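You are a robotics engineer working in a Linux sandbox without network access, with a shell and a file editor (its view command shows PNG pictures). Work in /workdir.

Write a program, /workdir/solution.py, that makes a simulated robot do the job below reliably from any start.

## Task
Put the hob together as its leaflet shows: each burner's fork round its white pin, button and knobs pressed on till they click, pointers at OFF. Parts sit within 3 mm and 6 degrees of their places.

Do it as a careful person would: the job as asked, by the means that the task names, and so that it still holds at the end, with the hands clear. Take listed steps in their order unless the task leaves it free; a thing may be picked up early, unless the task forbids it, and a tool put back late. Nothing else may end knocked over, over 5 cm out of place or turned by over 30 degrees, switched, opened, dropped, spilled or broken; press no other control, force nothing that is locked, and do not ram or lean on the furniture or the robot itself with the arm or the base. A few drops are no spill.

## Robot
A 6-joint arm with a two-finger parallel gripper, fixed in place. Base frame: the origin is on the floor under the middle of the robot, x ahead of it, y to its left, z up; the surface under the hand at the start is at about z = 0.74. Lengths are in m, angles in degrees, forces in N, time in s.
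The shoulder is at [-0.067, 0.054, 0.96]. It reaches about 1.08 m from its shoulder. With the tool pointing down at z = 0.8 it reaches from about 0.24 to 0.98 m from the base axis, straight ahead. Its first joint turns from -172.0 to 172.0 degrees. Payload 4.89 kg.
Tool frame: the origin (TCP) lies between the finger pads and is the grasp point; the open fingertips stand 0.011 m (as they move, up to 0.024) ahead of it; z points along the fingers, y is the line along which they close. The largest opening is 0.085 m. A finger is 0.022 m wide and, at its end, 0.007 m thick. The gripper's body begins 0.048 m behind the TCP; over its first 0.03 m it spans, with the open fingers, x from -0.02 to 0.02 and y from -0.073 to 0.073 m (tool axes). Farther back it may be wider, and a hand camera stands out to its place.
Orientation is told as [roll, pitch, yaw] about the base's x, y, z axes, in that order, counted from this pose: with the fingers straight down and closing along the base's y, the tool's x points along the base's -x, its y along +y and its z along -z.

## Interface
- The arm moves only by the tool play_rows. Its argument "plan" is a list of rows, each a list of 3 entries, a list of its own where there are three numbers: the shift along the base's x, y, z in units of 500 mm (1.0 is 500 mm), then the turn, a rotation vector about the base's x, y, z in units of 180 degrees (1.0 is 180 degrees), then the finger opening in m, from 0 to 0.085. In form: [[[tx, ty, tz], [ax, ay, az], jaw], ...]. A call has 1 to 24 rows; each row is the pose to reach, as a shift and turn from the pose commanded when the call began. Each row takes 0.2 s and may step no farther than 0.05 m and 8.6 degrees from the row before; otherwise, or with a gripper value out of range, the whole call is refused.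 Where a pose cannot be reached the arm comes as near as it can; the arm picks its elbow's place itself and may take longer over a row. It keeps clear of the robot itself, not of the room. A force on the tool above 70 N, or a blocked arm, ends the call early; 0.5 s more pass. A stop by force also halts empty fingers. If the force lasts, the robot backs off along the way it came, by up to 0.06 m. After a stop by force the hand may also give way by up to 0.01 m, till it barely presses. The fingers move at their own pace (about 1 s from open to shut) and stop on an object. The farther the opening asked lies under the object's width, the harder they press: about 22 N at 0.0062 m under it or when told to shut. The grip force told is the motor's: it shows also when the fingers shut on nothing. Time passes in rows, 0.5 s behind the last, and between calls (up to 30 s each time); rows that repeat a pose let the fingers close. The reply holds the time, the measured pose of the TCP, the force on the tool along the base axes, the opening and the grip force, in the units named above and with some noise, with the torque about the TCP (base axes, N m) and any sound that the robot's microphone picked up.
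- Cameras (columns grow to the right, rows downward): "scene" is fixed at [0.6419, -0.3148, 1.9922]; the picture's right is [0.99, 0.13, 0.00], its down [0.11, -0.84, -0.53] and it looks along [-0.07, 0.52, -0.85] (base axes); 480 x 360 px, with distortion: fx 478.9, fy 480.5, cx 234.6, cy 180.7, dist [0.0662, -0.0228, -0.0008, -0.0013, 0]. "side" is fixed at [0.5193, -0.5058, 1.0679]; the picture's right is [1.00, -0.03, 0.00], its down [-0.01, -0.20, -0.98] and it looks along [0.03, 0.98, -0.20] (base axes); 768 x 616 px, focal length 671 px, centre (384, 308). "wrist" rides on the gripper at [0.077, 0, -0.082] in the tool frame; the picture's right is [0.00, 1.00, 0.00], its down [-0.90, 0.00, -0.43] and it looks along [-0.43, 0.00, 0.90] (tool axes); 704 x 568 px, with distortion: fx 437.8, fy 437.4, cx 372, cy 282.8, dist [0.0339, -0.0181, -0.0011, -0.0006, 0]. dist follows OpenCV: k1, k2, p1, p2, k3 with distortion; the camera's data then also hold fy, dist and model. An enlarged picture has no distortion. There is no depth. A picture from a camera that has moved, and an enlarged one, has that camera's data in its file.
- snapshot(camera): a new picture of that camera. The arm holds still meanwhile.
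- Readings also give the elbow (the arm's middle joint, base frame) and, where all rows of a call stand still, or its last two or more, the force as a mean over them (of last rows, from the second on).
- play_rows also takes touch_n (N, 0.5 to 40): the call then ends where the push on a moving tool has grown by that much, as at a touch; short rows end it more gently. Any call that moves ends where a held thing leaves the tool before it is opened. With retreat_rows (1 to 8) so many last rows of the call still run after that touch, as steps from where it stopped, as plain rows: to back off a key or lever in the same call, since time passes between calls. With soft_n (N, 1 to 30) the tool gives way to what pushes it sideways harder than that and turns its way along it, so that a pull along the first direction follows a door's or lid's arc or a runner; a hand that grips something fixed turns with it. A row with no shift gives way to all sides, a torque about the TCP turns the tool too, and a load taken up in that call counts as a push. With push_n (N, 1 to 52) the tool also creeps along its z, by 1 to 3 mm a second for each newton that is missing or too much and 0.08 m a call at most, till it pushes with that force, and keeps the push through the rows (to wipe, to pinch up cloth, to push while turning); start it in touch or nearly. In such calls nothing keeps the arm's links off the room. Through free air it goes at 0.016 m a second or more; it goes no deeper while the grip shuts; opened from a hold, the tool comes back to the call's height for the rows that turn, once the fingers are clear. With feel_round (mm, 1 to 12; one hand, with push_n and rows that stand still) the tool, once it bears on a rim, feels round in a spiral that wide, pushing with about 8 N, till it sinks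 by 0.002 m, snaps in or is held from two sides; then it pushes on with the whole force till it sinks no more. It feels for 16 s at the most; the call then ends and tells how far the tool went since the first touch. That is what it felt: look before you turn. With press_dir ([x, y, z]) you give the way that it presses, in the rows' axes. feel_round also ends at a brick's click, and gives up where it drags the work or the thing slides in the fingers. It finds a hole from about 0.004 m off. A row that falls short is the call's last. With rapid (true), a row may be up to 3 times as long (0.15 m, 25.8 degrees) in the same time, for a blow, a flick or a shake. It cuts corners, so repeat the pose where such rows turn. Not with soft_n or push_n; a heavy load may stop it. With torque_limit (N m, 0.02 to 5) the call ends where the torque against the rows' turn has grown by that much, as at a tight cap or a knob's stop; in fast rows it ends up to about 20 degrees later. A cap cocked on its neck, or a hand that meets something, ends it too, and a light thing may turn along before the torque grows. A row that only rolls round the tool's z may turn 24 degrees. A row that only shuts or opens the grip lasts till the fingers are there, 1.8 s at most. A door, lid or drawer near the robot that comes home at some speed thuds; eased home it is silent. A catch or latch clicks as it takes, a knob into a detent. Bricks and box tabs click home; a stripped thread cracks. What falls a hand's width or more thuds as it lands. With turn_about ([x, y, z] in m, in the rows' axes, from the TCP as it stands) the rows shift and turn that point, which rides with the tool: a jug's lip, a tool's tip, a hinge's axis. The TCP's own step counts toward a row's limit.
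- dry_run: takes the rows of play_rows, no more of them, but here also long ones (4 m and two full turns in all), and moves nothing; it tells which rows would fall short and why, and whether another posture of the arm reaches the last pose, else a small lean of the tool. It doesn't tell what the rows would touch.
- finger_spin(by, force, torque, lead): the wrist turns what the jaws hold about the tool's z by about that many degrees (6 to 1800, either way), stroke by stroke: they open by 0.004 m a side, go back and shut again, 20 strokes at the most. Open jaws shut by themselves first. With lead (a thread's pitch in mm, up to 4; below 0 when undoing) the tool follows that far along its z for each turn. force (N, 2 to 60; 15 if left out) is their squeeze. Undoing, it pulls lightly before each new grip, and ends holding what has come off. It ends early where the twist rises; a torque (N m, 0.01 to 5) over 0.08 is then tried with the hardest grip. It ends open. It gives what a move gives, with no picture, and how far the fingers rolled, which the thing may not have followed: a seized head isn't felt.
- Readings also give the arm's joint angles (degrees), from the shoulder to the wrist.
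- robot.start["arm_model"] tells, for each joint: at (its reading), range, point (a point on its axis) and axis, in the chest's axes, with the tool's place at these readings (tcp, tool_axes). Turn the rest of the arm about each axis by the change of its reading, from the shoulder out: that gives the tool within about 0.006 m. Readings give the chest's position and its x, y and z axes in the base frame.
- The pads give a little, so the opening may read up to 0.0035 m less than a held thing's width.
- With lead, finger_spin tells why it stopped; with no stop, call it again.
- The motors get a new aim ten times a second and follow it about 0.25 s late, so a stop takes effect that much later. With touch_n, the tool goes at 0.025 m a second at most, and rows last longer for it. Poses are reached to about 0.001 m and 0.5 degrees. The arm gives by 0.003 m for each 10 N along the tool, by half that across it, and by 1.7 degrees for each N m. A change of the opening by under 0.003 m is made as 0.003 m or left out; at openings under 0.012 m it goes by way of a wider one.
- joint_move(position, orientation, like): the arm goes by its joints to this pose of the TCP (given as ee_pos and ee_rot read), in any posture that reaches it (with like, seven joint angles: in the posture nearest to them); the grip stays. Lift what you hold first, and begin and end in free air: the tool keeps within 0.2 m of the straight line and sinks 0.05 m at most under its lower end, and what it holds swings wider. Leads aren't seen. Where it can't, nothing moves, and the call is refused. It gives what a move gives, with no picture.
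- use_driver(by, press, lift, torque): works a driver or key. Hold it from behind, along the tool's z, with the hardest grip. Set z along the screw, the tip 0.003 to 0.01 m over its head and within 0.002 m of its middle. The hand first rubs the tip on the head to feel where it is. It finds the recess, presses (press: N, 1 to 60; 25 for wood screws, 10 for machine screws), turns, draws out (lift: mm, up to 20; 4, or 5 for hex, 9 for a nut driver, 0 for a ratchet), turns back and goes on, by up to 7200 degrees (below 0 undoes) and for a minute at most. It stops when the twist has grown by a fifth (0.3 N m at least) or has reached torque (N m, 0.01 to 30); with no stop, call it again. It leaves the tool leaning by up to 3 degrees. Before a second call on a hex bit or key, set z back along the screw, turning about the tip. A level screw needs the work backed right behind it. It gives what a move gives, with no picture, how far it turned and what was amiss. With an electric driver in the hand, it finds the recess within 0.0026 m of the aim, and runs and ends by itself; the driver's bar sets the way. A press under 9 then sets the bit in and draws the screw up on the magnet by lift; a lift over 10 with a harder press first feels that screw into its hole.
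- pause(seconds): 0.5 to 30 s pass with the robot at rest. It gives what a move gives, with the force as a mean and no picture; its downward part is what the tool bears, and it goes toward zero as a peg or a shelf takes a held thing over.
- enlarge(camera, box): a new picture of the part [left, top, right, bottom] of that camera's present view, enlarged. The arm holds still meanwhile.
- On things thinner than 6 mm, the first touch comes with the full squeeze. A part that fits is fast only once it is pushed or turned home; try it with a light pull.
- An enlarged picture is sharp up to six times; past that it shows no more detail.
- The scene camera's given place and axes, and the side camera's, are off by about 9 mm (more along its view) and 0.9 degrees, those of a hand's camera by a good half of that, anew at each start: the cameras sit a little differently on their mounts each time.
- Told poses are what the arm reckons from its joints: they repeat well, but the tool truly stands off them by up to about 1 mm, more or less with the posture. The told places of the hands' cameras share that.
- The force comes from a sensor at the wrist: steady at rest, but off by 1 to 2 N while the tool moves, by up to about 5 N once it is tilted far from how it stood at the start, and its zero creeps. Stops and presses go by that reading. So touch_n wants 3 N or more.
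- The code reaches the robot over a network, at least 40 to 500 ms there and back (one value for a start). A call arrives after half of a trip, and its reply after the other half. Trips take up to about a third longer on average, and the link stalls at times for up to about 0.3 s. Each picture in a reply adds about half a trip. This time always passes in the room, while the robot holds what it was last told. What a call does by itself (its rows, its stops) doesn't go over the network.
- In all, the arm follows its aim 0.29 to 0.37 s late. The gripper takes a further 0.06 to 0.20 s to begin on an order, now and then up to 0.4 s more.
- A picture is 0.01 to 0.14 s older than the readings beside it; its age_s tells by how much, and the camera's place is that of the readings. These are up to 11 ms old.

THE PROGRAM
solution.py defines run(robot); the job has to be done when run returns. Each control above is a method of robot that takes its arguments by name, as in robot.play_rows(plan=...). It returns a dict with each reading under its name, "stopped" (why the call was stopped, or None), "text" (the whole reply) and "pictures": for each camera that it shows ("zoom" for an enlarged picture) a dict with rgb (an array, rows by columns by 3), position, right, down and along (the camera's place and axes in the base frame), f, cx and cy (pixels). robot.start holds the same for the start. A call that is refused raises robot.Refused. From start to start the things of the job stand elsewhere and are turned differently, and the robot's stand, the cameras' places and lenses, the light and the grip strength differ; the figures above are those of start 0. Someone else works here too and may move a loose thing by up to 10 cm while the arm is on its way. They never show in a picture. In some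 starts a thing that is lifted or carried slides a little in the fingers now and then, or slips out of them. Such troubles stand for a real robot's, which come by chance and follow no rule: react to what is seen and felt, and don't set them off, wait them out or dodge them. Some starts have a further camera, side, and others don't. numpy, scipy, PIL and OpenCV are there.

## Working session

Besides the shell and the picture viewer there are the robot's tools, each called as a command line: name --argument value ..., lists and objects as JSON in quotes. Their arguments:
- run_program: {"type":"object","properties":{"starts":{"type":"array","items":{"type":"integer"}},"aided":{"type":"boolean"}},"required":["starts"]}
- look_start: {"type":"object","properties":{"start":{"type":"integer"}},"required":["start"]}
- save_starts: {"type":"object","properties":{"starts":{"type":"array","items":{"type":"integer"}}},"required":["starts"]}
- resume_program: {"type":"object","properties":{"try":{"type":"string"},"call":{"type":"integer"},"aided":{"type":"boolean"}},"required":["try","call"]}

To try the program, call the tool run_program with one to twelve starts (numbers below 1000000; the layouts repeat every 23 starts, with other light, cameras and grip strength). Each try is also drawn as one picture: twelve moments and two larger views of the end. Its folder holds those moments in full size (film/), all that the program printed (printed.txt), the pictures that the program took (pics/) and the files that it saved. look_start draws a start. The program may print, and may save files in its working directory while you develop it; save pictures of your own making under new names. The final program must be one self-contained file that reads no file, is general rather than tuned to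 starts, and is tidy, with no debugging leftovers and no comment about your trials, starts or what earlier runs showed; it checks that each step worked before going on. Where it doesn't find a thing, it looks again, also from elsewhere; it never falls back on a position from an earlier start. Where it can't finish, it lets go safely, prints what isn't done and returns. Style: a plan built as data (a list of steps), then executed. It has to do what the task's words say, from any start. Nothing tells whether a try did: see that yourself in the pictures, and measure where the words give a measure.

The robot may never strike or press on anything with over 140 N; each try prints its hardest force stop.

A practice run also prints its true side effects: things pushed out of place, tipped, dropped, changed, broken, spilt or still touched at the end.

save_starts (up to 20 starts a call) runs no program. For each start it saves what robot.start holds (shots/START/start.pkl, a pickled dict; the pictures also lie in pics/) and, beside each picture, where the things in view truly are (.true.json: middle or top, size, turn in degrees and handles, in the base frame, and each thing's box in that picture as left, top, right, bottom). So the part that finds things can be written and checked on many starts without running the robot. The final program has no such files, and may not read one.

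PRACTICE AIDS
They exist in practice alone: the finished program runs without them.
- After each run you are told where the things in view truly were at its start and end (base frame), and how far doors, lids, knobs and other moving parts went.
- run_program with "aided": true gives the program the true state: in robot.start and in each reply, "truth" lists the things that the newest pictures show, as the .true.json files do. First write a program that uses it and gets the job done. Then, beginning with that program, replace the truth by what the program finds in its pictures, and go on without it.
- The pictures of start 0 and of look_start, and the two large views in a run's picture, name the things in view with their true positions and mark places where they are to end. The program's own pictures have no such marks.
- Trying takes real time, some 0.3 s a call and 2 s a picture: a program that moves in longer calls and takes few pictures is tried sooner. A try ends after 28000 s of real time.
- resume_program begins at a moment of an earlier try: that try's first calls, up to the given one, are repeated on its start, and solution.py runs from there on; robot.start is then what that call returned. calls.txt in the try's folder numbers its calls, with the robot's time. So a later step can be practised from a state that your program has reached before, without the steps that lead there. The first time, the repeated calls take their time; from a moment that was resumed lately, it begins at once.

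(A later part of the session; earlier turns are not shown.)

```bash
cd /workdir; cat dev/p5_arm.py dev/p6_scene.py
```

```text
# --------------------------------------------------------------------- arm

TOOL_DOWN = np.diag([-1.0, 1.0, -1.0])
JOINTS = [0, 1, 3, 4, 5, 6]
WRIST_RADIUS = 0.07


class Trouble(Exception):
    """An attempt went wrong."""


class Dropped(Trouble):
    """The held part has left the fingers."""


def tool_pose(position, yaw, tilt=0.0):
    """Fingers down, camera behind them as seen along `yaw`; `tilt` swings the fingers forward."""
    return frame(position, turn("z", yaw) @ turn("y", -tilt) @ TOOL_DOWN)


def tool_yaw(pose):
    return heading(pose[:3, 1]) - 90


def rotation_vector(matrix):
    return Rotation.from_matrix(matrix).as_rotvec()


class Chain:
    """The arm's kinematics; joint angles are in radians."""

    def __init__(self, start):
        model = start["arm_model"]
        chest = frame(start["chest position"], np.array(start["chest axes"]).T)
        self.at = np.radians(model["at"])[JOINTS]
        self.limits = np.radians(model["range"])[JOINTS]
        self.points = apply(chest, model["point"])[JOINTS]
        axes = np.array(model["axis"])[JOINTS] @ chest[:3, :3].T
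        self.axes = axes / np.linalg.norm(axes, axis=1)[:, None]
        self.tool = chest @ frame(model["tcp"], Rotation.from_matrix(np.array(model["tool_axes"]).T).as_matrix())
        self.foot = self.points[0] * (1, 1, 0)

    def forward(self, joints):
        """The tool's pose, and the point and axis of each joint."""
        moved, points, axes = np.eye(4), [], []
        for point, axis, angle in zip(self.points, self.axes, joints - self.at):
            points.append(moved[:3, :3] @ point + moved[:3, 3])
            axes.append(moved[:3, :3] @ axis)
            rotation = cv2.Rodrigues(axis * angle)[0]
            moved = moved @ frame(point - rotation @ point, rotation)
        return moved @ self.tool, np.array(points), np.array(axes)

    def solve(self, pose, seed=None):
        """Joint angles for a pose, or None if it isn't reached with room to spare."""
        if seed is None:
            bearing = heading(pose[:3, 3] - self.foot) - 10
            seed = np.radians([bearing, 30, 80, 110, 90, wrap(bearing - tool_yaw(pose))])
        joints = seed.copy()
        for _ in range(30):
            tool, points, axes = self.forward(joints)
            miss = np.r_[pose[:3, 3] - tool[:3, 3], cv2.Rodrigues(pose[:3, :3] @ tool[:3, :3].T)[0].ravel()]
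            if np.abs(miss).max() < 1e-4:
                break
            slopes = np.vstack([np.cross(axes, tool[:3, 3] - points).T, axes.T])
            step = np.linalg.solve(slopes.T @ slopes + 1e-5 * np.eye(6), slopes.T @ miss)
            joints = joints + step * min(1.0, 0.35 / np.abs(step).max())
        else:
            return None
        room = np.degrees(np.minimum(joints - self.limits[:, 0], self.limits[:, 1] - joints))
        return joints if room.min() > 2 and room[2] > 8 else None

    def wrist(self, joints):
        """The middles of the three wrist joints."""
        tool, points, axes = self.forward(joints)
        return np.array([points[3], points[4], points[4] + (tool[:3, 3] - points[4]) @ axes[4] * axes[4]])


def strain(joints):
    """How awkward a posture is: 0 is easy, infinity is out of the question."""
    if joints is None:
        return np.inf
    elbow, bend, roll = np.degrees(joints[[2, 4, 5]])
    if not 17 < elbow < 145 or not 25 < bend < 137 or abs(roll) > 167:
        return np.inf
    return max(0.0, 32 - elbow) / 15 + (roll / 150) ** 2


class Arm:
    """Moves and pictures in the calibrated frame; the robot's own readings are called `told`."""

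    def __init__(self, robot):
        self.robot = robot
        self.chain = Chain(robot.start)
        self.mount, self.offsets = np.zeros(6), np.zeros(6)
        self.jaw = FULLY_OPEN
        self.least_opening = -1.0       # below this the fingers have lost what they held
        self.clicked = False
        self.read(robot.start)
        self.camera = inverse(self.told) @ View(robot.start["pictures"]["wrist"]).told

    def read(self, reply):
        rotation = Rotation.from_euler("xyz", reply["ee_rot"], degrees=True).as_matrix()
        self.told = frame(reply["ee_pos"], rotation @ TOOL_DOWN)
        self.joints = np.radians(reply["joint angles"])[JOINTS]
        self.opening = reply["gripper_width"]
        self.force = np.array(reply.get("mean force", reply["force"]), float)  # DEV
        for sound in re.findall("snap|click|pop", str(reply.get("heard", ""))):
            self.clicked = sound != "pop"
        return reply

    def correction(self, joints):
        """What turns a told pose into the true one at these joint angles."""
        return self.chain.forward(joints + self.offsets)[0] @ inverse(self.chain.forward(joints)[0])

    @property
    def pose(self):
        return self.correction(self.joints) @ self.told

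    def place_view(self, view):
        view.pose = self.correction(view.joints) @ view.told @ twist(self.mount)

    def look(self):
        """A wrist picture, with the gripper marked as hiding what is behind it."""
        view = View(self.robot.snapshot(camera="wrist")["pictures"]["wrist"])
        self.told = view.told @ inverse(self.camera)
        view.joints, view.hand = self.joints, self.pose
        self.place_view(view)
        view.hidden = view.silhouette(gripper_solids(self.opening, 1.2), view.hand)
        return view

    def play(self, poses, **options):
        """Go through true poses, a row each. Returns why the arm stopped early, or None."""
        joints, aims = self.joints, []
        for pose in poses:
            solved = self.chain.solve(pose, joints)
            joints = joints if solved is None else solved
            aims.append(inverse(self.correction(joints)) @ pose)
        origin = self.told
        while aims:
            batch, aims = aims[:20], aims[20:]
            rows = [[((aim[:3, 3] - origin[:3, 3]) / 0.5).tolist(),
                     (rotation_vector(aim[:3, :3] @ origin[:3, :3].T) / np.pi).tolist(), float(self.jaw)] for aim in batch]
            reply = self.read(self.robot.play_rows(plan=rows, **options))
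            if "left the tool" in reply["text"] or self.opening < self.least_opening:
                raise Dropped("the part left the fingers")
            if "out of reach" in reply["text"]:
                raise Trouble("the arm fell short")
            if reply["stopped"]:
                return reply["stopped"]
            origin = batch[-1]
        return None

    def path(self, target, speed, bow=0.0):
        """Poses from here to the target, easing in and out; `bow` bends the way towards the robot."""
        start = self.pose
        end_joints = self.chain.solve(target)
        yaws = [tool_yaw(start), tool_yaw(target)]
        for k, joints in enumerate((self.joints, self.joints if end_joints is None else end_joints)):
            about = np.degrees(joints[0] - joints[5])
            yaws[k] = about + wrap(yaws[k] - about)
        leans = [turn("z", -yaw) @ pose[:3, :3] for yaw, pose in zip(yaws, (start, target))]
        swing = rotation_vector(leans[1] @ leans[0].T)
        shift = target[:3, 3] - start[:3, 3]
        rows = max((np.linalg.norm(shift) + 2 * bow) / speed,
                   (abs(yaws[1] - yaws[0]) + np.degrees(np.linalg.norm(swing))) / 7.5)
        count = int(np.ceil(rows)) + (2 if rows > 1.5 else 1)
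        pace = np.minimum(np.minimum(np.arange(1, count + 1), np.arange(count, 0, -1)), 3.0)
        poses = []
        for share in np.cumsum(pace) / pace.sum():
            at = start[:3, 3] + share * shift
            at = at - bow * np.sin(np.pi * share) * direction(heading(at - self.chain.foot))
            rotation = turn("z", yaws[0] + share * (yaws[1] - yaws[0])) @ cv2.Rodrigues(swing * share)[0] @ leans[0]
            poses.append(frame(at, rotation))
        return poses

    def reaches(self, poses):
        joints = self.joints
        for pose in poses:
            joints = self.chain.solve(pose, joints)
            if joints is None:
                return False
        return True

    def move(self, target, speed, adjust=None):
        """A move through free air; `adjust` may alter each pose on the way."""
        ways = [self.path(target, speed, bow) for bow in (0.0, 0.04, 0.08, 0.14, 0.2)]
        poses = next((way for way in ways if self.reaches(way[:-1])), ways[0])
        poses = [adjust(pose) for pose in poses] if adjust else poses
        if self.play(poses):
            raise Trouble("the arm met something")

    def probe(self, target, force, **options):
        """Go slowly towards the target; True if a touch ended the move."""
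        return self.play(self.path(target, 0.005), touch_n=force, **options) is not None

    def set_jaw(self, opening):
        self.jaw = float(np.clip(opening, 0.0, FULLY_OPEN))
        self.read(self.robot.play_rows(plan=[[[0, 0, 0], [0, 0, 0], self.jaw]] * 2))

    def calibrate(self, matches, hob):
        """Find the camera's mount, the joints' offsets and the hob's pose from the hob's edges in pictures."""
        spread = np.r_[[5 * MM] * 3, np.radians([0.6] * 3), np.radians([0.3] * 5)]
        joints = matches[0].view.joints
        tool = self.chain.forward(joints)[0][:3, 3]

        def adopt(x):
            self.mount, self.offsets = x[:6] * spread[:6], np.r_[x[6:11] * spread[6:], 0.0]
            for match in matches:
                self.place_view(match.view)
            return upright(hob[:3, 3] + x[11:14] * MM, heading(hob[:3, 0]) + x[14])

        def misses(x):
            pose = adopt(x)
            drift = apply(self.correction(joints), tool) - tool
            priors = [x[:11], drift / MM, [(pose[2, 3] - TABLE_Z - HOB_HEIGHT) / (2 * MM)]]
            return np.concatenate([match.misses(pose) for match in matches] + priors)

        start = np.r_[np.r_[self.mount, self.offsets[:5]] / spread, np.zeros(4)]
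        return adopt(least_squares(misses, start, max_nfev=25).x)


# ------------------------------------------------------------------- scene

@dataclass(eq=False)
class Part:
    kind: Kind
    pose: np.ndarray

    @property
    def centre(self):
        return apply(self.pose, self.kind.centre)

    def hide(self, view):
        """Mark what the part covers in a picture."""
        view.hidden = view.hidden | cv2.dilate(view.silhouette(self.kind.shape.solids, self.pose), np.ones((5, 5)))

    def pillars(self):
        """Upright cylinders that enclose the part: x, y, radius, top."""
        kind = self.kind
        rows = [(*self.centre[:2], kind.radius, apply(self.pose, kind.points)[:, 2].max())]
        if kind in (SMALL_BASE, LARGE_BASE):
            x, y, z = apply(self.pose, (kind.radius + 0.007, 0, 0.0165))
            rows.append((x, y, 0.009, z))
        return rows


def like(pose, other, kind):
    """Of the poses in which a part looks the same, the one turned most like `other`."""
    difference = heading(pose[:3, :3].T @ other[:3, 0])
    return pose @ spun(difference - wrap(difference, kind.period) if kind.period else difference)


class Scene:
    """What is known to stand where."""

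    def __init__(self, foot, hob):
        self.hob = hob
        self.loose = []         # parts
        self.fitted = []        # steps
        self.used = []          # places at which parts stood on the table at first
        self.table = hob[2, 3] - HOB_HEIGHT
        middle = apply(hob, HOB_BODY.mean(0))
        bearing = heading(middle - foot)
        # The bench frame: on the table under the hob, with x leading away from the robot to the leaflet.
        self.bench = upright(np.r_[middle[:2], self.table], bearing + wrap(heading(hob[:3, 0]) - bearing, 90))
        self.leaflet_foot = apply(inverse(self.bench) @ hob, HOB_BODY)[:, 0].max()

    def on_hob(self, point, margin=0.0):
        x, y, _ = apply(inverse(self.hob), point) / MM
        return abs(x) < HOB_X[1] + margin / MM and HOB_Y[0] - margin / MM < y < HOB_Y[1] + margin / MM

    def lies_flat(self, part):
        return lean(part.pose) < 4 and abs(part.pose[2, 3] - self.table) < 0.003

    def seated(self, step):
        return Part(step.kind, step.place(self.hob))

    def parts(self):
        return self.loose + [self.seated(step) for step in self.fitted]

    def above(self, step):
        """The fitted steps that rest on, or reach over, a step's part."""
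        return [other for other in PLAN[PLAN.index(step) + 1:] if other in self.fitted and other.seat[:2] == step.seat[:2]]

    def pillars(self, skip=None):
        """Everything but the hob's body as upright cylinders."""
        posts = [(*apply(self.hob, np.r_[at, 0] * MM)[:2], r * MM, self.hob[2, 3] + h * MM) for at, r, h in POSTS]
        return np.array(posts + [row for part in self.parts() if part is not skip for row in part.pillars()])

    def ceiling(self):
        """The height above which there is nothing but the leaflet."""
        return self.pillars()[:, 3].max()

    def clearance(self, points, pillars):
        """The least distance of the points from the hob's body and the pillars."""
        aside = np.linalg.norm(points[:, None, :2] - pillars[:, :2], axis=2) - pillars[:, 2]
        above = points[:, 2, None] - pillars[:, 3]
        local = apply(inverse(self.hob), points)
        outside = np.maximum(HOB_BODY.min(0) - local, local - HOB_BODY.max(0))
        return min(np.hypot(np.maximum(aside, 0), np.maximum(above, 0)).min(),
                   np.linalg.norm(np.maximum(outside, 0), axis=1).min())

    def leaflet_clearance(self, points):
        """The least distance from the room behind the hob in which the leaflet leans."""
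        depth, side, height = apply(inverse(self.bench), points).T
        return np.max([(self.leaflet_foot - depth) * 0.92 + height * 0.39, np.abs(side) - 0.27, height - 0.28], 0).min()

    def update(self, view):
        """Take in the parts that a picture shows on the table, and forget those that have gone from it."""
        view = copy.copy(view)
        view.hidden = view.hidden | view.silhouette([HOB_BODY], self.hob)
        for part in self.parts():
            if not self.lies_flat(part):
                part.hide(view)
        seen = []
        for kind, fit in census(view, self.table):
            known = [part for part in self.loose if part.kind is kind and flat_distance(part.pose, fit.pose) < 0.015]
            if known and self.lies_flat(known[0]):
                known[0].pose = like(fit.pose, known[0].pose, kind)
            if not self.on_hob(fit.pose[:3, 3]):
                seen.append(known[0] if known else Part(kind, fit.pose))
        kept = []
        for part in self.loose:
            rim = view.project(apply(part.pose, circle(part.kind.radius + 0.004, part.kind.height / 2)))
            replaced = any(flat_distance(part.pose, other.pose) < 0.015 for other in seen)
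            if part not in seen and not (self.lies_flat(part) and (replaced or view.shows(rim).mean() > 0.9)):
                kept.append(part)
        self.loose = []
        for part in seen + kept:
            if part.kind in self.missing():
                self.loose.append(part)

    def missing(self):
        """The kinds of which a part is neither fitted nor known to lie somewhere."""
        return [kind for kind in KINDS
                if sum(thing.kind is kind for thing in self.loose + self.fitted) < sum(step.kind is kind for step in PLAN)]

    def free_spots(self, kind):
        """The roomiest places on the table for a part, each with the room round it.

        They lie between places where parts have stood, and thus well inside the table's edges."""
        pillars, spots = self.pillars(), []
        between = {(round((a[0] + b[0]) / 2, 2), round((a[1] + b[1]) / 2, 2)) for a in self.used for b in self.used}
        places = [np.array([[x, y, self.table]]) for x, y in between]
        rooms = [min(self.clearance(at, pillars), self.leaflet_clearance(at)) - kind.radius for at in places]
        for room, (at,) in sorted(zip(rooms, places), key=lambda entry: -entry[0]):
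            if room > 0.004 and all(np.linalg.norm(at - other) > 0.05 for other, _ in spots):
                spots.append((at, room))
        return spots[:8]
```

```bash
cd /workdir; cat dev/p7_job.py
```

```text
# ------------------------------------------------------------------ grasps

CARRY_ROOM = 0.02
BLOCKED = 30.0                              # the cost from which on a pose is not used
SPARES = ((0.012, 0.0), (0.005, 3.0))       # how much wider than the part the fingers may open, and at what cost
PAD_SHIFTS = np.array([(7, 0), (5, 3), (4, 5.5), (3, 7.5)]) * MM    # past the pinch, and to its upper side


@dataclass
class Grasp:
    part: Part
    cost: float = np.inf
    grip: Grip = None
    opening: float = 0.0        # of the fingers, while they come and go
    hold: np.ndarray = None     # the tool's pose in the part's frame
    spin: float = 0.0           # the part's turn on its seat, among the equally good ones


def hold_on(grip, yaw, tilt):
    """The tool's pose in the part's frame."""
    sine, cosine = np.sin(np.radians(abs(tilt))), np.cos(np.radians(tilt))
    depth = min(0.008, (grip.bearing - grip.lowest - 0.009 * sine) / cosine)
    return tool_pose((grip.radius, 0, grip.bearing), yaw, tilt) @ frame((0, 0, depth - fingertip(grip.width)))


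class Planner:
    """Rates tool poses by the nearness of other things and by the strain on the arm."""

    def __init__(self, scene, chain, part=None):
        self.scene, self.chain = scene, chain
        self.pillars, self.top = scene.pillars(part), scene.ceiling() + CARRY_ROOM

    def cost(self, place, hold, opening, on_seat=False):
        scene, pose, pillars = self.scene, place @ hold, self.pillars
        cloud = apply(pose, gripper_points(opening))
        joints = self.chain.solve(pose) if cloud[:, 2].min() > scene.table + 0.001 else None
        if joints is None:
            return np.inf
        if on_seat:
            pillars = pillars[np.linalg.norm(pillars[:, :2] - place[:2, 3], axis=1) > 0.005]
        wrist = self.chain.wrist(joints)
        elbow_room = min(scene.clearance(wrist, pillars), scene.leaflet_clearance(wrist), wrist[:, 2].min() - scene.table)
        room = min(scene.clearance(cloud, pillars), elbow_room - WRIST_RADIUS)
        cost = 4 * max(0.0, 1 - room / 0.012) ** 2 + BLOCKED * (room < 0.001)
        cost += 5 * np.clip(1 - scene.leaflet_clearance(cloud) / 0.025, 0, 6) + strain(joints)
        return cost + 0.3 * strain(self.chain.solve(raised(pose, self.top - place[2, 3]), joints))

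    def cheapest(self, choices, opening):
        """Of choices (cost of its own, place, hold), the one that costs least in all, with that cost."""
        best = (np.inf, None, None)
        for own, place, hold in sorted(choices, key=lambda choice: choice[0]):
            if own >= min(best[0], BLOCKED):
                break
            best = min(best, (own + self.cost(place, hold, opening), place, hold), key=lambda choice: choice[0])
        return best

    def grasp(self, part, seat=None):
        """The cheapest way to hold a part where it lies, and on its seat if one is given."""
        same = np.arange(0, 360, part.kind.period or 15)
        choices = [(grip.drawback + tight + abs(tilt) / 14 + abs(wrap(yaw, 180)) / 120, grip, spare, yaw, tilt)
                   for grip in part.kind.grips for spare, tight in SPARES
                   for yaw in grip.yaws for tilt in range(-grip.most_tilt, grip.most_tilt + 1, 7)]
        best = Grasp(part)
        for cost, grip, spare, yaw, tilt in sorted(choices, key=lambda choice: choice[0]):
            if cost >= best.cost:
                break
            hold, opening = hold_on(grip, yaw, tilt), grip.width + spare
            fetch, first = min((self.cost(part.pose @ spun(a), hold, opening), a) for a in same)
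            if cost + fetch >= best.cost:
                continue
            put, second = (0, 0) if seat is None else min((self.cost(seat @ spun(a), hold, opening, True), a) for a in same)
            if cost + fetch + put < best.cost:
                best = Grasp(part, cost + fetch + put, grip, opening, spun(first) @ hold, second - first)
        return best

    def righting_grasp(self, part):
        """The way to hold a round part across its rim that lets it be set down most nearly upright."""
        grip, best = part.kind.grips[-1], Grasp(part)
        choices = []
        for yaw in range(0, 360, 10):
            for tilt in range(-180, 180, 5):
                pinch = tool_pose(UP * grip.bearing, yaw, tilt)
                down = -(part.pose @ pinch)[2, :3]
                if down[2] < 0.45 or abs(down[1]) > 0.55:
                    continue
                _, across, along = apply(inverse(pinch), part.kind.points).T
                own = max(0, tilt - 45, -62 - tilt) / 8 + 5 * abs(down[1]) + 0.5 * (1 - down[2])
                for drawback, (past, aside) in enumerate(PAD_SHIFTS):
                    if not np.any((abs(across) > grip.width / 2 + MM) & (along < past + 0.003)):
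                        shift = (-np.sign(down[0]) * aside, 0, past - fingertip(grip.width))
                        choices.append((own + 0.6 * drawback, part.pose, pinch @ frame(shift)))
        for spare, tight in SPARES:
            cost, _, hold = self.cheapest(choices, grip.width + spare)
            if cost + tight < best.cost:
                best = Grasp(part, cost + tight, grip, grip.width + spare, hold)
        return best

    def set_down(self, kind, in_hand, opening, near):
        """The tool's pose that stands a held part on the table as nearly upright as can be, or None."""
        spots, choices = self.scene.free_spots(kind), []
        for tilt in range(-72, 57, 4):
            hand = tool_pose((0, 0, 0), 0, tilt)
            pose = hand @ in_hand
            lowest = apply(pose, kind.points)[:, 2].min()
            height = max(-lowest, 0.004 - apply(hand, gripper_points(opening))[:, 2].min())
            hold = frame(UP * height - apply(pose, kind.centre) * (1, 1, 0)) @ hand
            for yaw in range(0, 360, 15):
                askew = abs(wrap(yaw + heading(pose[:3, 0]) - heading(self.scene.hob[:3, 1]), kind.period or 1))
                own = lean(pose) / 8 + (height + lowest) / 0.006 + askew / 180
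                choices += [(own + 4 * max(0.0, 1 - room / 0.06) + 2 * np.linalg.norm(at - near), upright(at, yaw), hold)
                            for at, room in spots]
        cost, place, hold = self.cheapest(choices, opening)
        return place @ hold if cost < BLOCKED else None


# --------------------------------------------------------------------- job

SETBACKS = 8        # allowed for any one step
NUDGES = [(0, 0), (0, 0), (1.3, 0), (-1.3, 0), (0, 1.3), (0, -1.3)]     # mm, for one try at a seat after another


class Job:
    def __init__(self, robot):
        self.robot = robot
        self.arm = Arm(robot)
        self.foot = self.arm.chain.foot
        self.scene = None
        self.grasp = None       # by which a part is held
        self.in_hand = None     # the held part's pose in the tool frame
        self.lost = []          # kinds of part to look for, each with the place where it last was
        self.disturbed = False  # whether something may have fallen on the fitted parts

    # ---- getting about

    def held(self, hand):
        return Part(self.grasp.part.kind, hand @ self.in_hand)

    def lifted(self, pose):
        """The pose raised, if need be, until hand and load are above everything."""
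        points = apply(pose, gripper_points(round(self.arm.opening, 3)))
        if self.grasp:
            points = np.vstack([points, apply(pose @ self.in_hand, self.grasp.part.kind.points)])
        ceiling = self.scene.ceiling() if self.scene else TABLE_Z + 0.15
        return raised(pose, max(0.0, ceiling + CARRY_ROOM - points[:, 2].min()))

    def rise(self):
        here = self.arm.pose
        above = self.lifted(here)
        if above[2, 3] > here[2, 3] + 0.004:
            self.arm.move(above, 0.018)

    def travel(self, target, opening=FULLY_OPEN):
        """Go to the target, or to above it if it lies low, by a way that leads over everything."""
        self.rise()
        if not self.grasp:
            self.arm.jaw = opening
        self.arm.move(self.lifted(target), 0.03 if self.grasp else 0.045, self.lifted)

    def bearing(self, point):
        return heading(point - self.foot)

    def look_at(self, point, yaw, distance, tilt=0.0):
        """A picture of a point, or None; the hand stays nearer to the robot if it has to."""
        inward = direction(self.bearing(point) + 180)
        camera = tool_pose((0, 0, 0), yaw, tilt) @ self.arm.camera
        for back in np.arange(0, 0.8 * distance, 0.025):
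            pose = self.lifted(tool_pose(point + back * inward - distance * camera[:3, 2] - camera[:3, 3], yaw, tilt))
            clear = not self.scene or self.scene.leaflet_clearance(apply(pose, gripper_points(FULLY_OPEN))) > 0.01
            if clear and strain(self.arm.chain.solve(pose)) < 1.6:
                self.travel(pose)
                return self.arm.look()
        return None

    def look_round(self, point, distance):
        """Pictures of a point from one side after another."""
        for swing, tilt in ((0, 12), (75, 0), (-75, 0), (30, 25), (-30, 25)):
            view = self.look_at(point, self.bearing(point) + swing, distance, tilt)
            if view:
                yield view

    # ---- the hob

    def hob_guesses(self):
        """Places to look for the hob: where the fixed camera sees it, then all round the robot."""
        pose, _ = spot_hob(View(self.robot.snapshot(camera="scene")["pictures"]["scene"]), self.foot, 1.1, 0.007)
        if pose is not None:
            yield pose[:3, 3]
        first = self.bearing(self.arm.pose[:3, 3])
        for swing in (0, 30, -30, 60, -60, 90, -90):
            yield self.foot + 0.75 * direction(first + swing) + UP * (TABLE_Z + HOB_HEIGHT)

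    def sight_hob(self, guesses):
        """Look at one place after another until a picture shows the hob; returns its fit."""
        for guess in guesses:
            view = self.look_at(guess, self.bearing(guess), 0.40)
            pose, match = spot_hob(view, guess, 0.3, 0.004) if view else (None, 0.0)
            if match > 0.3:
                fit = fit_shape([view], HOB, pose, (8, 8, 8, 1, 1, 2), (9, 6, 3, 1.5, 1))
                dev('sight', round(match, 2), round(fit.score, 2), round(fit.seen, 2))  # DEV
                if fit.score > 0.5 and fit.seen > 0.45:
                    return fit
        raise Trouble("the hob was not found")

    def find_hob(self):
        """Find the hob, and calibrate the wrist camera on it from all sides."""
        self.scene = None
        fit = self.sight_hob(self.hob_guesses())
        hob, matches = upright(fit.pose[:3, 3], heading(fit.pose[:3, 0])), fit.matches
        self.scene = Scene(self.foot, hob)
        for swing, tilt in ((0, 25), (-75, 15), (-90, -12), (-30, -15), (75, 15), (90, -12), (140, 0), (20, 0)):
            view = self.look_at(hob[:3, 3], self.bearing(hob[:3, 3]) + swing, 0.33, tilt)
            fit = view and fit_shape([view], HOB, hob, (6, 6, 6, 1, 1, 1), (14, 9, 5, 2.5, 1.2, 0.8))
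            dev('calib', swing, tilt, fit and (round(fit.score, 2), round(fit.seen, 2)))  # DEV
            if fit and fit.score > 0.6 and fit.seen > 0.4:
                matches += fit.matches
                hob = self.arm.calibrate(matches, hob)
        dev('mount', self.arm.mount[:3] / MM, np.degrees(self.arm.mount[3:]), 'offsets', np.degrees(self.arm.offsets), 'hob', hob[:3, 3] / MM, heading(hob[:3, 0]), 'res', np.array([np.median(np.abs(m.misses(hob))) for m in matches]))  # DEV
        self.scene = Scene(self.foot, hob) if len(matches) > 4 else None
        if not self.scene:
            raise Trouble("the hob could not be seen from enough sides")

    def track_hob(self, view):
        """The hob's pose as this picture shows it, which is the best to aim by from here; None if it has moved."""
        view = copy.copy(view)
        for part in self.scene.parts() + ([self.held(view.hand)] if self.grasp else []):
            part.hide(view)
        fit = fit_shape([view], HOB, self.scene.hob, (0.6, 0.6, 0.4, 0.08, 0.08, 0.1), (2, 1, 0.7))
        dev('  hob', round(fit.score, 2), round(fit.seen, 2), delta(self.scene.hob, fit.pose))  # DEV
        if fit.seen < 0.05:
            return self.scene.hob
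        return fit.pose if fit.score > 0.5 else None

    def find_hob_again(self):
        old = self.scene.hob
        fit = self.sight_hob([old[:3, 3] + 0.08 * direction(a) * (a > 0) for a in (0, 120, 240, 360)])
        level = upright(np.r_[fit.pose[:2, 3], old[2, 3]], heading(fit.pose[:3, 0]))
        views = list(islice(self.look_round(level[:3, 3], 0.3), 3))
        self.scene.hob = fit_shape(views, HOB, level, (4, 4, 0.01, 0.001, 0.001, 2), (5, 2.5, 1.2, 0.8)).pose
        dev('hob again', delta(old, self.scene.hob))  # DEV

    # ---- finding the parts

    def survey(self, wanted):
        """Look over the table until all parts of the wanted kinds are known."""
        bench = self.scene.bench
        for depth, side, swing in ((-0.03, -0.35, 0), (-0.13, 0, 0), (-0.03, 0.35, 0),
                                   (-0.12, 0.22, 35), (0.12, 0.4, -20), (-0.1, 0.55, 0),
                                   (-0.12, -0.22, -35), (0.12, -0.4, 20), (-0.1, -0.55, 0),
                                   (-0.2, 0, 70), (0.05, -0.25, 60), (0.05, 0.25, -60)):
            if not set(wanted) & set(self.scene.missing()):
                return
            view = self.look_at(apply(bench, (depth, side, 0)), heading(bench[:3, 0]) + swing, 0.42, -8)
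            if view:
                self.scene.update(view)
                dev('survey', depth, side, 'missing', [k.name for k in self.scene.missing()])  # DEV

    def search_round(self, kind, point):
        """Look for a part round a point: flat on the table first, then lying anyhow. True if it is found."""
        scene = self.scene
        by_hob = scene.on_hob(point, 0.05)
        middle = np.r_[point[:2], scene.table + (0.06 if by_hob else 0.03)]
        views = []
        for view in islice(self.look_round(middle, 0.3), 3):
            views.append(view)
            scene.update(view)
            if kind not in scene.missing():
                return True
        if len(views) < 2:
            return False
        fits = [fit_part(views, kind, guess, FREE) for guess in search(views, kind, middle, 0.1, 0.055, 60 if kind is SUPPORT else 180)]
        fits = [fit for fit in fits if fit.score > 0.45 and fit.seen > 0.5 and all(
            np.linalg.norm(apply(fit.pose, kind.centre) - other.centre) > 0.006 for other in scene.parts())]
        dev('  search', kind.name, [(round(f.score, 2), round(lean(f.pose)), (apply(f.pose, kind.centre) / MM).round()) for f in sorted(fits, key=lambda f: -f.score)[:4]])  # DEV
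        if fits:
            scene.loose.append(Part(kind, best_fit(fits).pose))
        return bool(fits)

    def find(self, kind, point=None):
        """Find a part that is missing: where it last was, on the table, on the hob, round the hob."""
        if point is not None and self.search_round(kind, point):
            return
        self.survey([kind])
        for x, y in ((SMALL, -35), (LARGE, -35)):
            if kind not in self.scene.missing() or self.search_round(kind, apply(self.scene.hob, (x * MM, y * MM, 0))):
                return
        raise Trouble(f"the {kind.name} was not found")

    def lose(self, part):
        """Note that a part is no longer where it was known to be."""
        self.scene.loose = [other for other in self.scene.loose if other is not part]
        self.lost.append((part.kind, part.centre))
        self.disturbed |= self.scene.on_hob(part.centre, part.kind.radius)

    # ---- picking up and putting down

    def pick(self, grasp):
        """Pick up a part, looking at it twice on the way."""
        arm, scene, part, kind = self.arm, self.scene, grasp.part, grasp.part.kind
        dev(' pick', kind.name, part.pose[:3, 3] / MM, 'lean', round(lean(part.pose)), 'yaw', round(tool_yaw(part.pose @ grasp.hold)), 'tilt', round(180 - lean(grasp.hold)), 'open', grasp.opening, 'cost', round(grasp.cost, 2))  # DEV
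        planned, flat = part.pose, scene.lies_flat(part)
        self.travel(planned @ grasp.hold, grasp.opening)
        scene.update(arm.look())
        if part not in scene.loose:
            self.lose(part)
            raise Trouble("the part is no longer where it was")
        dev('  seen', delta(planned, part.pose))  # DEV
        if Planner(scene, arm.chain, part).cost(part.pose, grasp.hold, grasp.opening) >= BLOCKED:
            raise Trouble("the fingers have no room")
        target = part.pose @ grasp.hold
        back = UP - target[2, 1] * target[:3, 1]
        arm.move(frame(back * (kind.height - grasp.grip.lowest + 0.012)) @ target, 0.025)
        slack = (1.5, 1.5, 0.5, 0.3, 0.3, 2) if flat else (1.5, 1.5, 1, 1.5, 1.5, 2)
        fit = fit_shape([arm.look()], kind.shape if flat else kind.near, part.pose, slack, (2, 1, 0.6))
        dev('  close', round(fit.score, 2), round(fit.seen, 2), delta(part.pose, fit.pose))  # DEV
        self.lose(part)
        if fit.score < (0.55 if flat else 0.35):
            raise Trouble("the part is no longer as it was")
        target = fit.pose @ grasp.hold
        if arm.probe(target, 6) and np.linalg.norm(arm.pose[:3, 3] - target[:3, 3]) > 0.002:
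            raise Trouble("the fingers met something on the way down")
        arm.set_jaw(0.0)
        dev('  width', round(arm.opening / MM, 1))  # DEV
        if abs(arm.opening - grasp.grip.width) > 0.003:
            arm.set_jaw(grasp.opening)
            raise Trouble("the fingers missed the part")
        self.lost.pop()
        self.grasp, self.in_hand = grasp, inverse(arm.pose) @ fit.pose
        arm.least_opening = grasp.grip.width - 0.004
        self.rise()
        self.check_grip(arm.look())

    def check_grip(self, view):
        """Measure how the part sits in the fingers; it may have slid along the pads or turned between them."""
        kind, guess = self.grasp.part.kind, view.hand @ self.in_hand
        pads = view.hand @ frame((0, 0, fingertip(self.grasp.grip.width) - 0.005))

        def refine(pose):
            return fit_shape([view], kind.near, pose, (0.7, 0.7, 0.4, 0.6, 0.6, 1.2), (1.2, 0.7, 0.5), pads)

        def slid(about):
            return fit_shape([view], kind.near, about @ inverse(pads) @ guess, (4, 0.7, 4, 1, 6, 4), (3, 1.5, 0.8, 0.5), about)

        def turned(fit):
            if kind.period < 360 or fit.score > 0.88:
                return fit
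            best = best_fit(refine(fit.pose @ spun(angle)) for angle in range(-21, 22, 3))
            return best if best.score > fit.score + 0.08 else fit

        fit = turned(refine(guess))
        dev('  grip', round(fit.score, 2), round(fit.seen, 2), delta(guess, fit.pose))  # DEV
        for wanted, shifts, drops, swings in ((0.78, (-3, 0, 3), (0, 3), (-7, 0, 7)),
                                              (0.55, (-9, -4, 0, 4, 9), (-3, 2, 7), (-22, -11, 0, 11, 22))):
            if fit.score < wanted:
                best = turned(best_fit(slid(pads @ frame((x * MM, 0, z * MM), turn("y", angle)))
                                       for x in shifts for z in drops for angle in swings))
                if best.score > fit.score + 0.12:
                    dev('  SLID', round(best.score, 2), round(best.seen, 2), 'tool', delta(self.in_hand, inverse(view.hand) @ best.pose))  # DEV
                    fit = best
        if fit.score < 0.35:
            raise Trouble("the part has shifted in the fingers")
        self.in_hand = inverse(view.hand) @ fit.pose

    def let_go(self):
        """Open the fingers and lift them clear."""
        opening, self.grasp = self.grasp.opening, None
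        self.arm.least_opening = -1.0
        self.arm.set_jaw(opening)
        self.rise()

    def put_aside(self):
        """Set the held part down on the table; one that is upside down is left to tip over the rest of the way."""
        arm, part = self.arm, self.held(self.arm.pose)
        target = Planner(self.scene, arm.chain).set_down(part.kind, self.in_hand, self.grasp.opening, part.centre)
        if target is None:
            raise Trouble(f"there is no room to set the {part.kind.name} down")
        dev(' aside', part.kind.name, self.held(target).centre / MM, 'lean', round(lean(self.held(target).pose)), 'hand', round(180 - lean(target)))  # DEV
        self.travel(target)
        arm.move(raised(target, 0.015), 0.015)
        arm.probe(raised(target, -0.002), 5)
        self.lost.append((part.kind, self.held(arm.pose).centre))
        self.let_go()

    # ---- fitting

    def bring(self, step):
        """Carry the held part to just above its seat; returns the seat's pose."""
        arm, scene, spin = self.arm, self.scene, spun(self.grasp.spin)
        for _ in range(3):
            self.travel(step.place(scene.hob) @ spin @ inverse(self.in_hand))
            view = arm.look()
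            self.check_grip(view)
            hob = self.track_hob(view)
            if hob is not None:
                break
            self.find_hob_again()
        else:
            raise Trouble("the hob could not be made out")
        seat = step.place(hob) @ spin
        hover = raised(seat, (step.lead_in + 8) * MM)
        for _ in range(3):
            hold = inverse(self.in_hand)
            if Planner(scene, arm.chain).cost(seat, hold, self.grasp.opening, True) >= BLOCKED:
                raise Trouble("the part is held awkwardly")
            arm.move(hover @ hold, 0.015)
            self.check_grip(arm.look())
            offset = inverse(hover) @ arm.pose @ self.in_hand
            if np.hypot(*offset[:2, 3]) < 1.5 * MM and lean(offset) < 1.5:
                break
        return seat

    def push_home(self, step, seat):
        """Lower the held part and push it onto its seat; True if it gets there."""
        arm, hold = self.arm, inverse(self.in_hand)
        arm.move(raised(seat, (step.lead_in + 4) * MM) @ hold, 0.015)
        arm.clicked = False
        for force in step.pushes:
            arm.probe(raised(seat, -(3 + 0.45 * force) * MM) @ hold, force)
            gap = self.held(arm.pose).pose[2, 3] - seat[2, 3]
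            dev('  push', force, delta(seat, arm.pose @ self.in_hand), arm.force, arm.clicked)  # DEV
            if arm.clicked or gap < (-1.5 if step.clicks else 1.2) * MM:
                return True
            if force > 10 and gap > 4 * MM:
                return False
        return step.clicks and gap < 3 * MM

    def press_on(self, step):
        """Press a part that has not clicked with the shut fingers; True if it clicks or is home already."""
        arm, top = self.arm, raised(step.place(self.scene.hob), step.kind.height)
        planner = Planner(self.scene, arm.chain)
        holds = [tool_pose(UP * fingertip(0), yaw) for yaw in range(0, 360, 30)]
        pose = top @ min(holds, key=lambda hold: planner.cost(top, hold, 0.0, True))
        self.travel(pose, 0.0)
        arm.move(raised(pose, 0.012), 0.015)
        for force in (10, 20, 30):
            arm.probe(raised(pose, -(3 + 0.45 * force) * MM), force)
            gap = arm.pose[2, 3] - pose[2, 3]
            dev('  press', force, round(gap / MM, 1), arm.clicked)  # DEV
            if arm.clicked:
                break
        self.rise()
        return arm.clicked or abs(gap) < 0.9 * MM

    def sits(self, step, views):
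        """Whether the pictures show a step's part on its seat."""
        kind, seat = step.kind, step.place(self.scene.hob)
        views = [copy.copy(view) for view in views]
        for view in views:
            for other in self.scene.above(step):
                self.scene.seated(other).hide(view)
        fit = fit_shape(views, kind.near, seat, (2, 2, 2, 3, 3, 3), (2, 1.2, 0.7))
        offset = inverse(seat) @ fit.pose
        dev('  sits', step.label, len(views), round(fit.score, 2), round(fit.seen, 2), delta(np.eye(4), offset))  # DEV
        return (fit.score > 0.45 and np.hypot(*offset[:2, 3]) < 2.2 * MM and abs(offset[2, 3]) < 1.7 * MM
                and lean(offset) < (1.2 if kind is SUPPORT else 3.5) and (not kind.period or abs(heading(offset[:, 0])) < 4))

    def verify(self, step, views=()):
        """Look at a step's part from several sides; if it is not on its seat, the step is undone."""
        scene, views = self.scene, list(views)
        part = scene.seated(step)
        for swing in (75, -75, 0, 40, -40):
            yaw = self.bearing(part.centre) + swing
            if all(abs(wrap(tool_yaw(view.hand) - yaw)) > 35 for view in views):
                view = self.look_at(part.centre, yaw, 0.11 + 2 * step.kind.radius)
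                views += [view] if view else []
                if view and len(views) > 1 and self.sits(step, views):
                    return
        scene.loose += [scene.seated(other) for other in scene.above(step)]
        scene.fitted = [other for other in scene.fitted if other is not step and other not in scene.above(step)]
        self.lose(part)
        raise Trouble(f"the {step.label} is not on its seat")

    def fit_on(self, step):
        """Bring the held part to its seat, push it home, let go and check it."""
        for x, y in NUDGES:
            if self.push_home(step, frame((x * MM, y * MM, 0)) @ self.bring(step)):
                break
        else:
            raise Trouble("the part does not go home")
        part = self.held(self.arm.pose)
        self.scene.fitted.append(step)
        self.let_go()
        self.verify(step, [self.arm.look()])
        if step.clicks and not self.arm.clicked and not self.press_on(step):
            self.scene.fitted.remove(step)
            self.lose(part)
            raise Trouble("the part does not click")

    def inspect(self):
        """Check all fitted parts that can be seen."""
        views = list(islice(self.look_round(self.scene.bench[:3, 3] + UP * HOB_HEIGHT, 0.3), 3))
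        if any(self.track_hob(view) is None for view in views):
            self.find_hob_again()
        for step in self.scene.fitted:
            if all(other.kind is SUPPORT for other in self.scene.above(step)) and not self.sits(step, views):
                self.verify(step)
        self.disturbed = False

    # ---- carrying out the plan

    def fetch(self, step):
        """Pick up a part for a step. False if it had to be set down again, to be held in another way."""
        scene, seat = self.scene, step.place(self.scene.hob)
        if not any(part.kind is step.kind for part in scene.loose):
            self.find(step.kind)
            return False
        parts = sorted((part for part in scene.loose if part.kind is step.kind), key=lambda p: flat_distance(p.pose, seat))
        for part in parts:
            grasp = Planner(scene, self.arm.chain, part).grasp(part, seat)
            if grasp.cost < BLOCKED:
                self.pick(grasp)
                return True
        self.move_aside(parts[0])
        return False

    def move_aside(self, part):
        planner = Planner(self.scene, self.arm.chain, part)
        grasp = planner.grasp(part) if lean(part.pose) < 20 or part.kind is SUPPORT else Grasp(part)
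        if grasp.cost >= BLOCKED and part.kind is not SUPPORT:
            grasp = planner.righting_grasp(part)
        if grasp.cost >= BLOCKED:
            self.lose(part)
            raise Trouble(f"the {part.kind.name} cannot be got at")
        self.pick(grasp)
        self.put_aside()

    def advance(self, step):
        """Do the next thing that is needed; `step` is the first one that is not done, or None."""
        scene = self.scene
        strays = [part for part in scene.loose if not scene.lies_flat(part)] if scene else []
        if not scene:
            self.find_hob()
            self.survey(KINDS)
            self.scene.used = [part.centre for part in self.scene.loose]
        elif self.grasp:
            self.put_aside()
        elif self.lost:
            kind, point = self.lost.pop()
            if kind in scene.missing():
                self.find(kind, point)
        elif strays:
            self.move_aside(max(strays, key=lambda part: part.centre[2]))
        elif self.disturbed or not step:
            self.inspect()
            return not step
        elif self.fetch(step):
            self.fit_on(step)
        return False

    def to_do(self):
        return [step for step in PLAN if not self.scene or step not in self.scene.fitted]

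    def carry_out(self):
        """Work through the plan. True if all of it is done and has been checked."""
        rounds = dict.fromkeys(PLAN + [None], 0)
        while True:
            step = next(iter(self.to_do()), None)
            rounds[step] += 1
            if rounds[step] > 4 * SETBACKS:
                return False
            try:
                dev(step.label if step else 'end')  # DEV
                if self.advance(step):
                    return True
            except (Trouble, self.robot.Refused) as trouble:
                print(f"{step.label if step else 'last check'}: {trouble}")
                dev('TROUBLE', trouble)  # DEV
                if self.grasp and self.arm.opening < self.arm.least_opening or isinstance(trouble, Dropped) and self.grasp:
                    self.lose(self.held(self.arm.pose))
                    self.grasp, self.arm.least_opening = None, -1.0


def run(robot):
    job = Job(robot)
    _REC['job'] = job  # DEV
    done = job.carry_out()
    print("The hob is assembled." if done else "Not done: " + ", ".join(step.label for step in job.to_do()))
```

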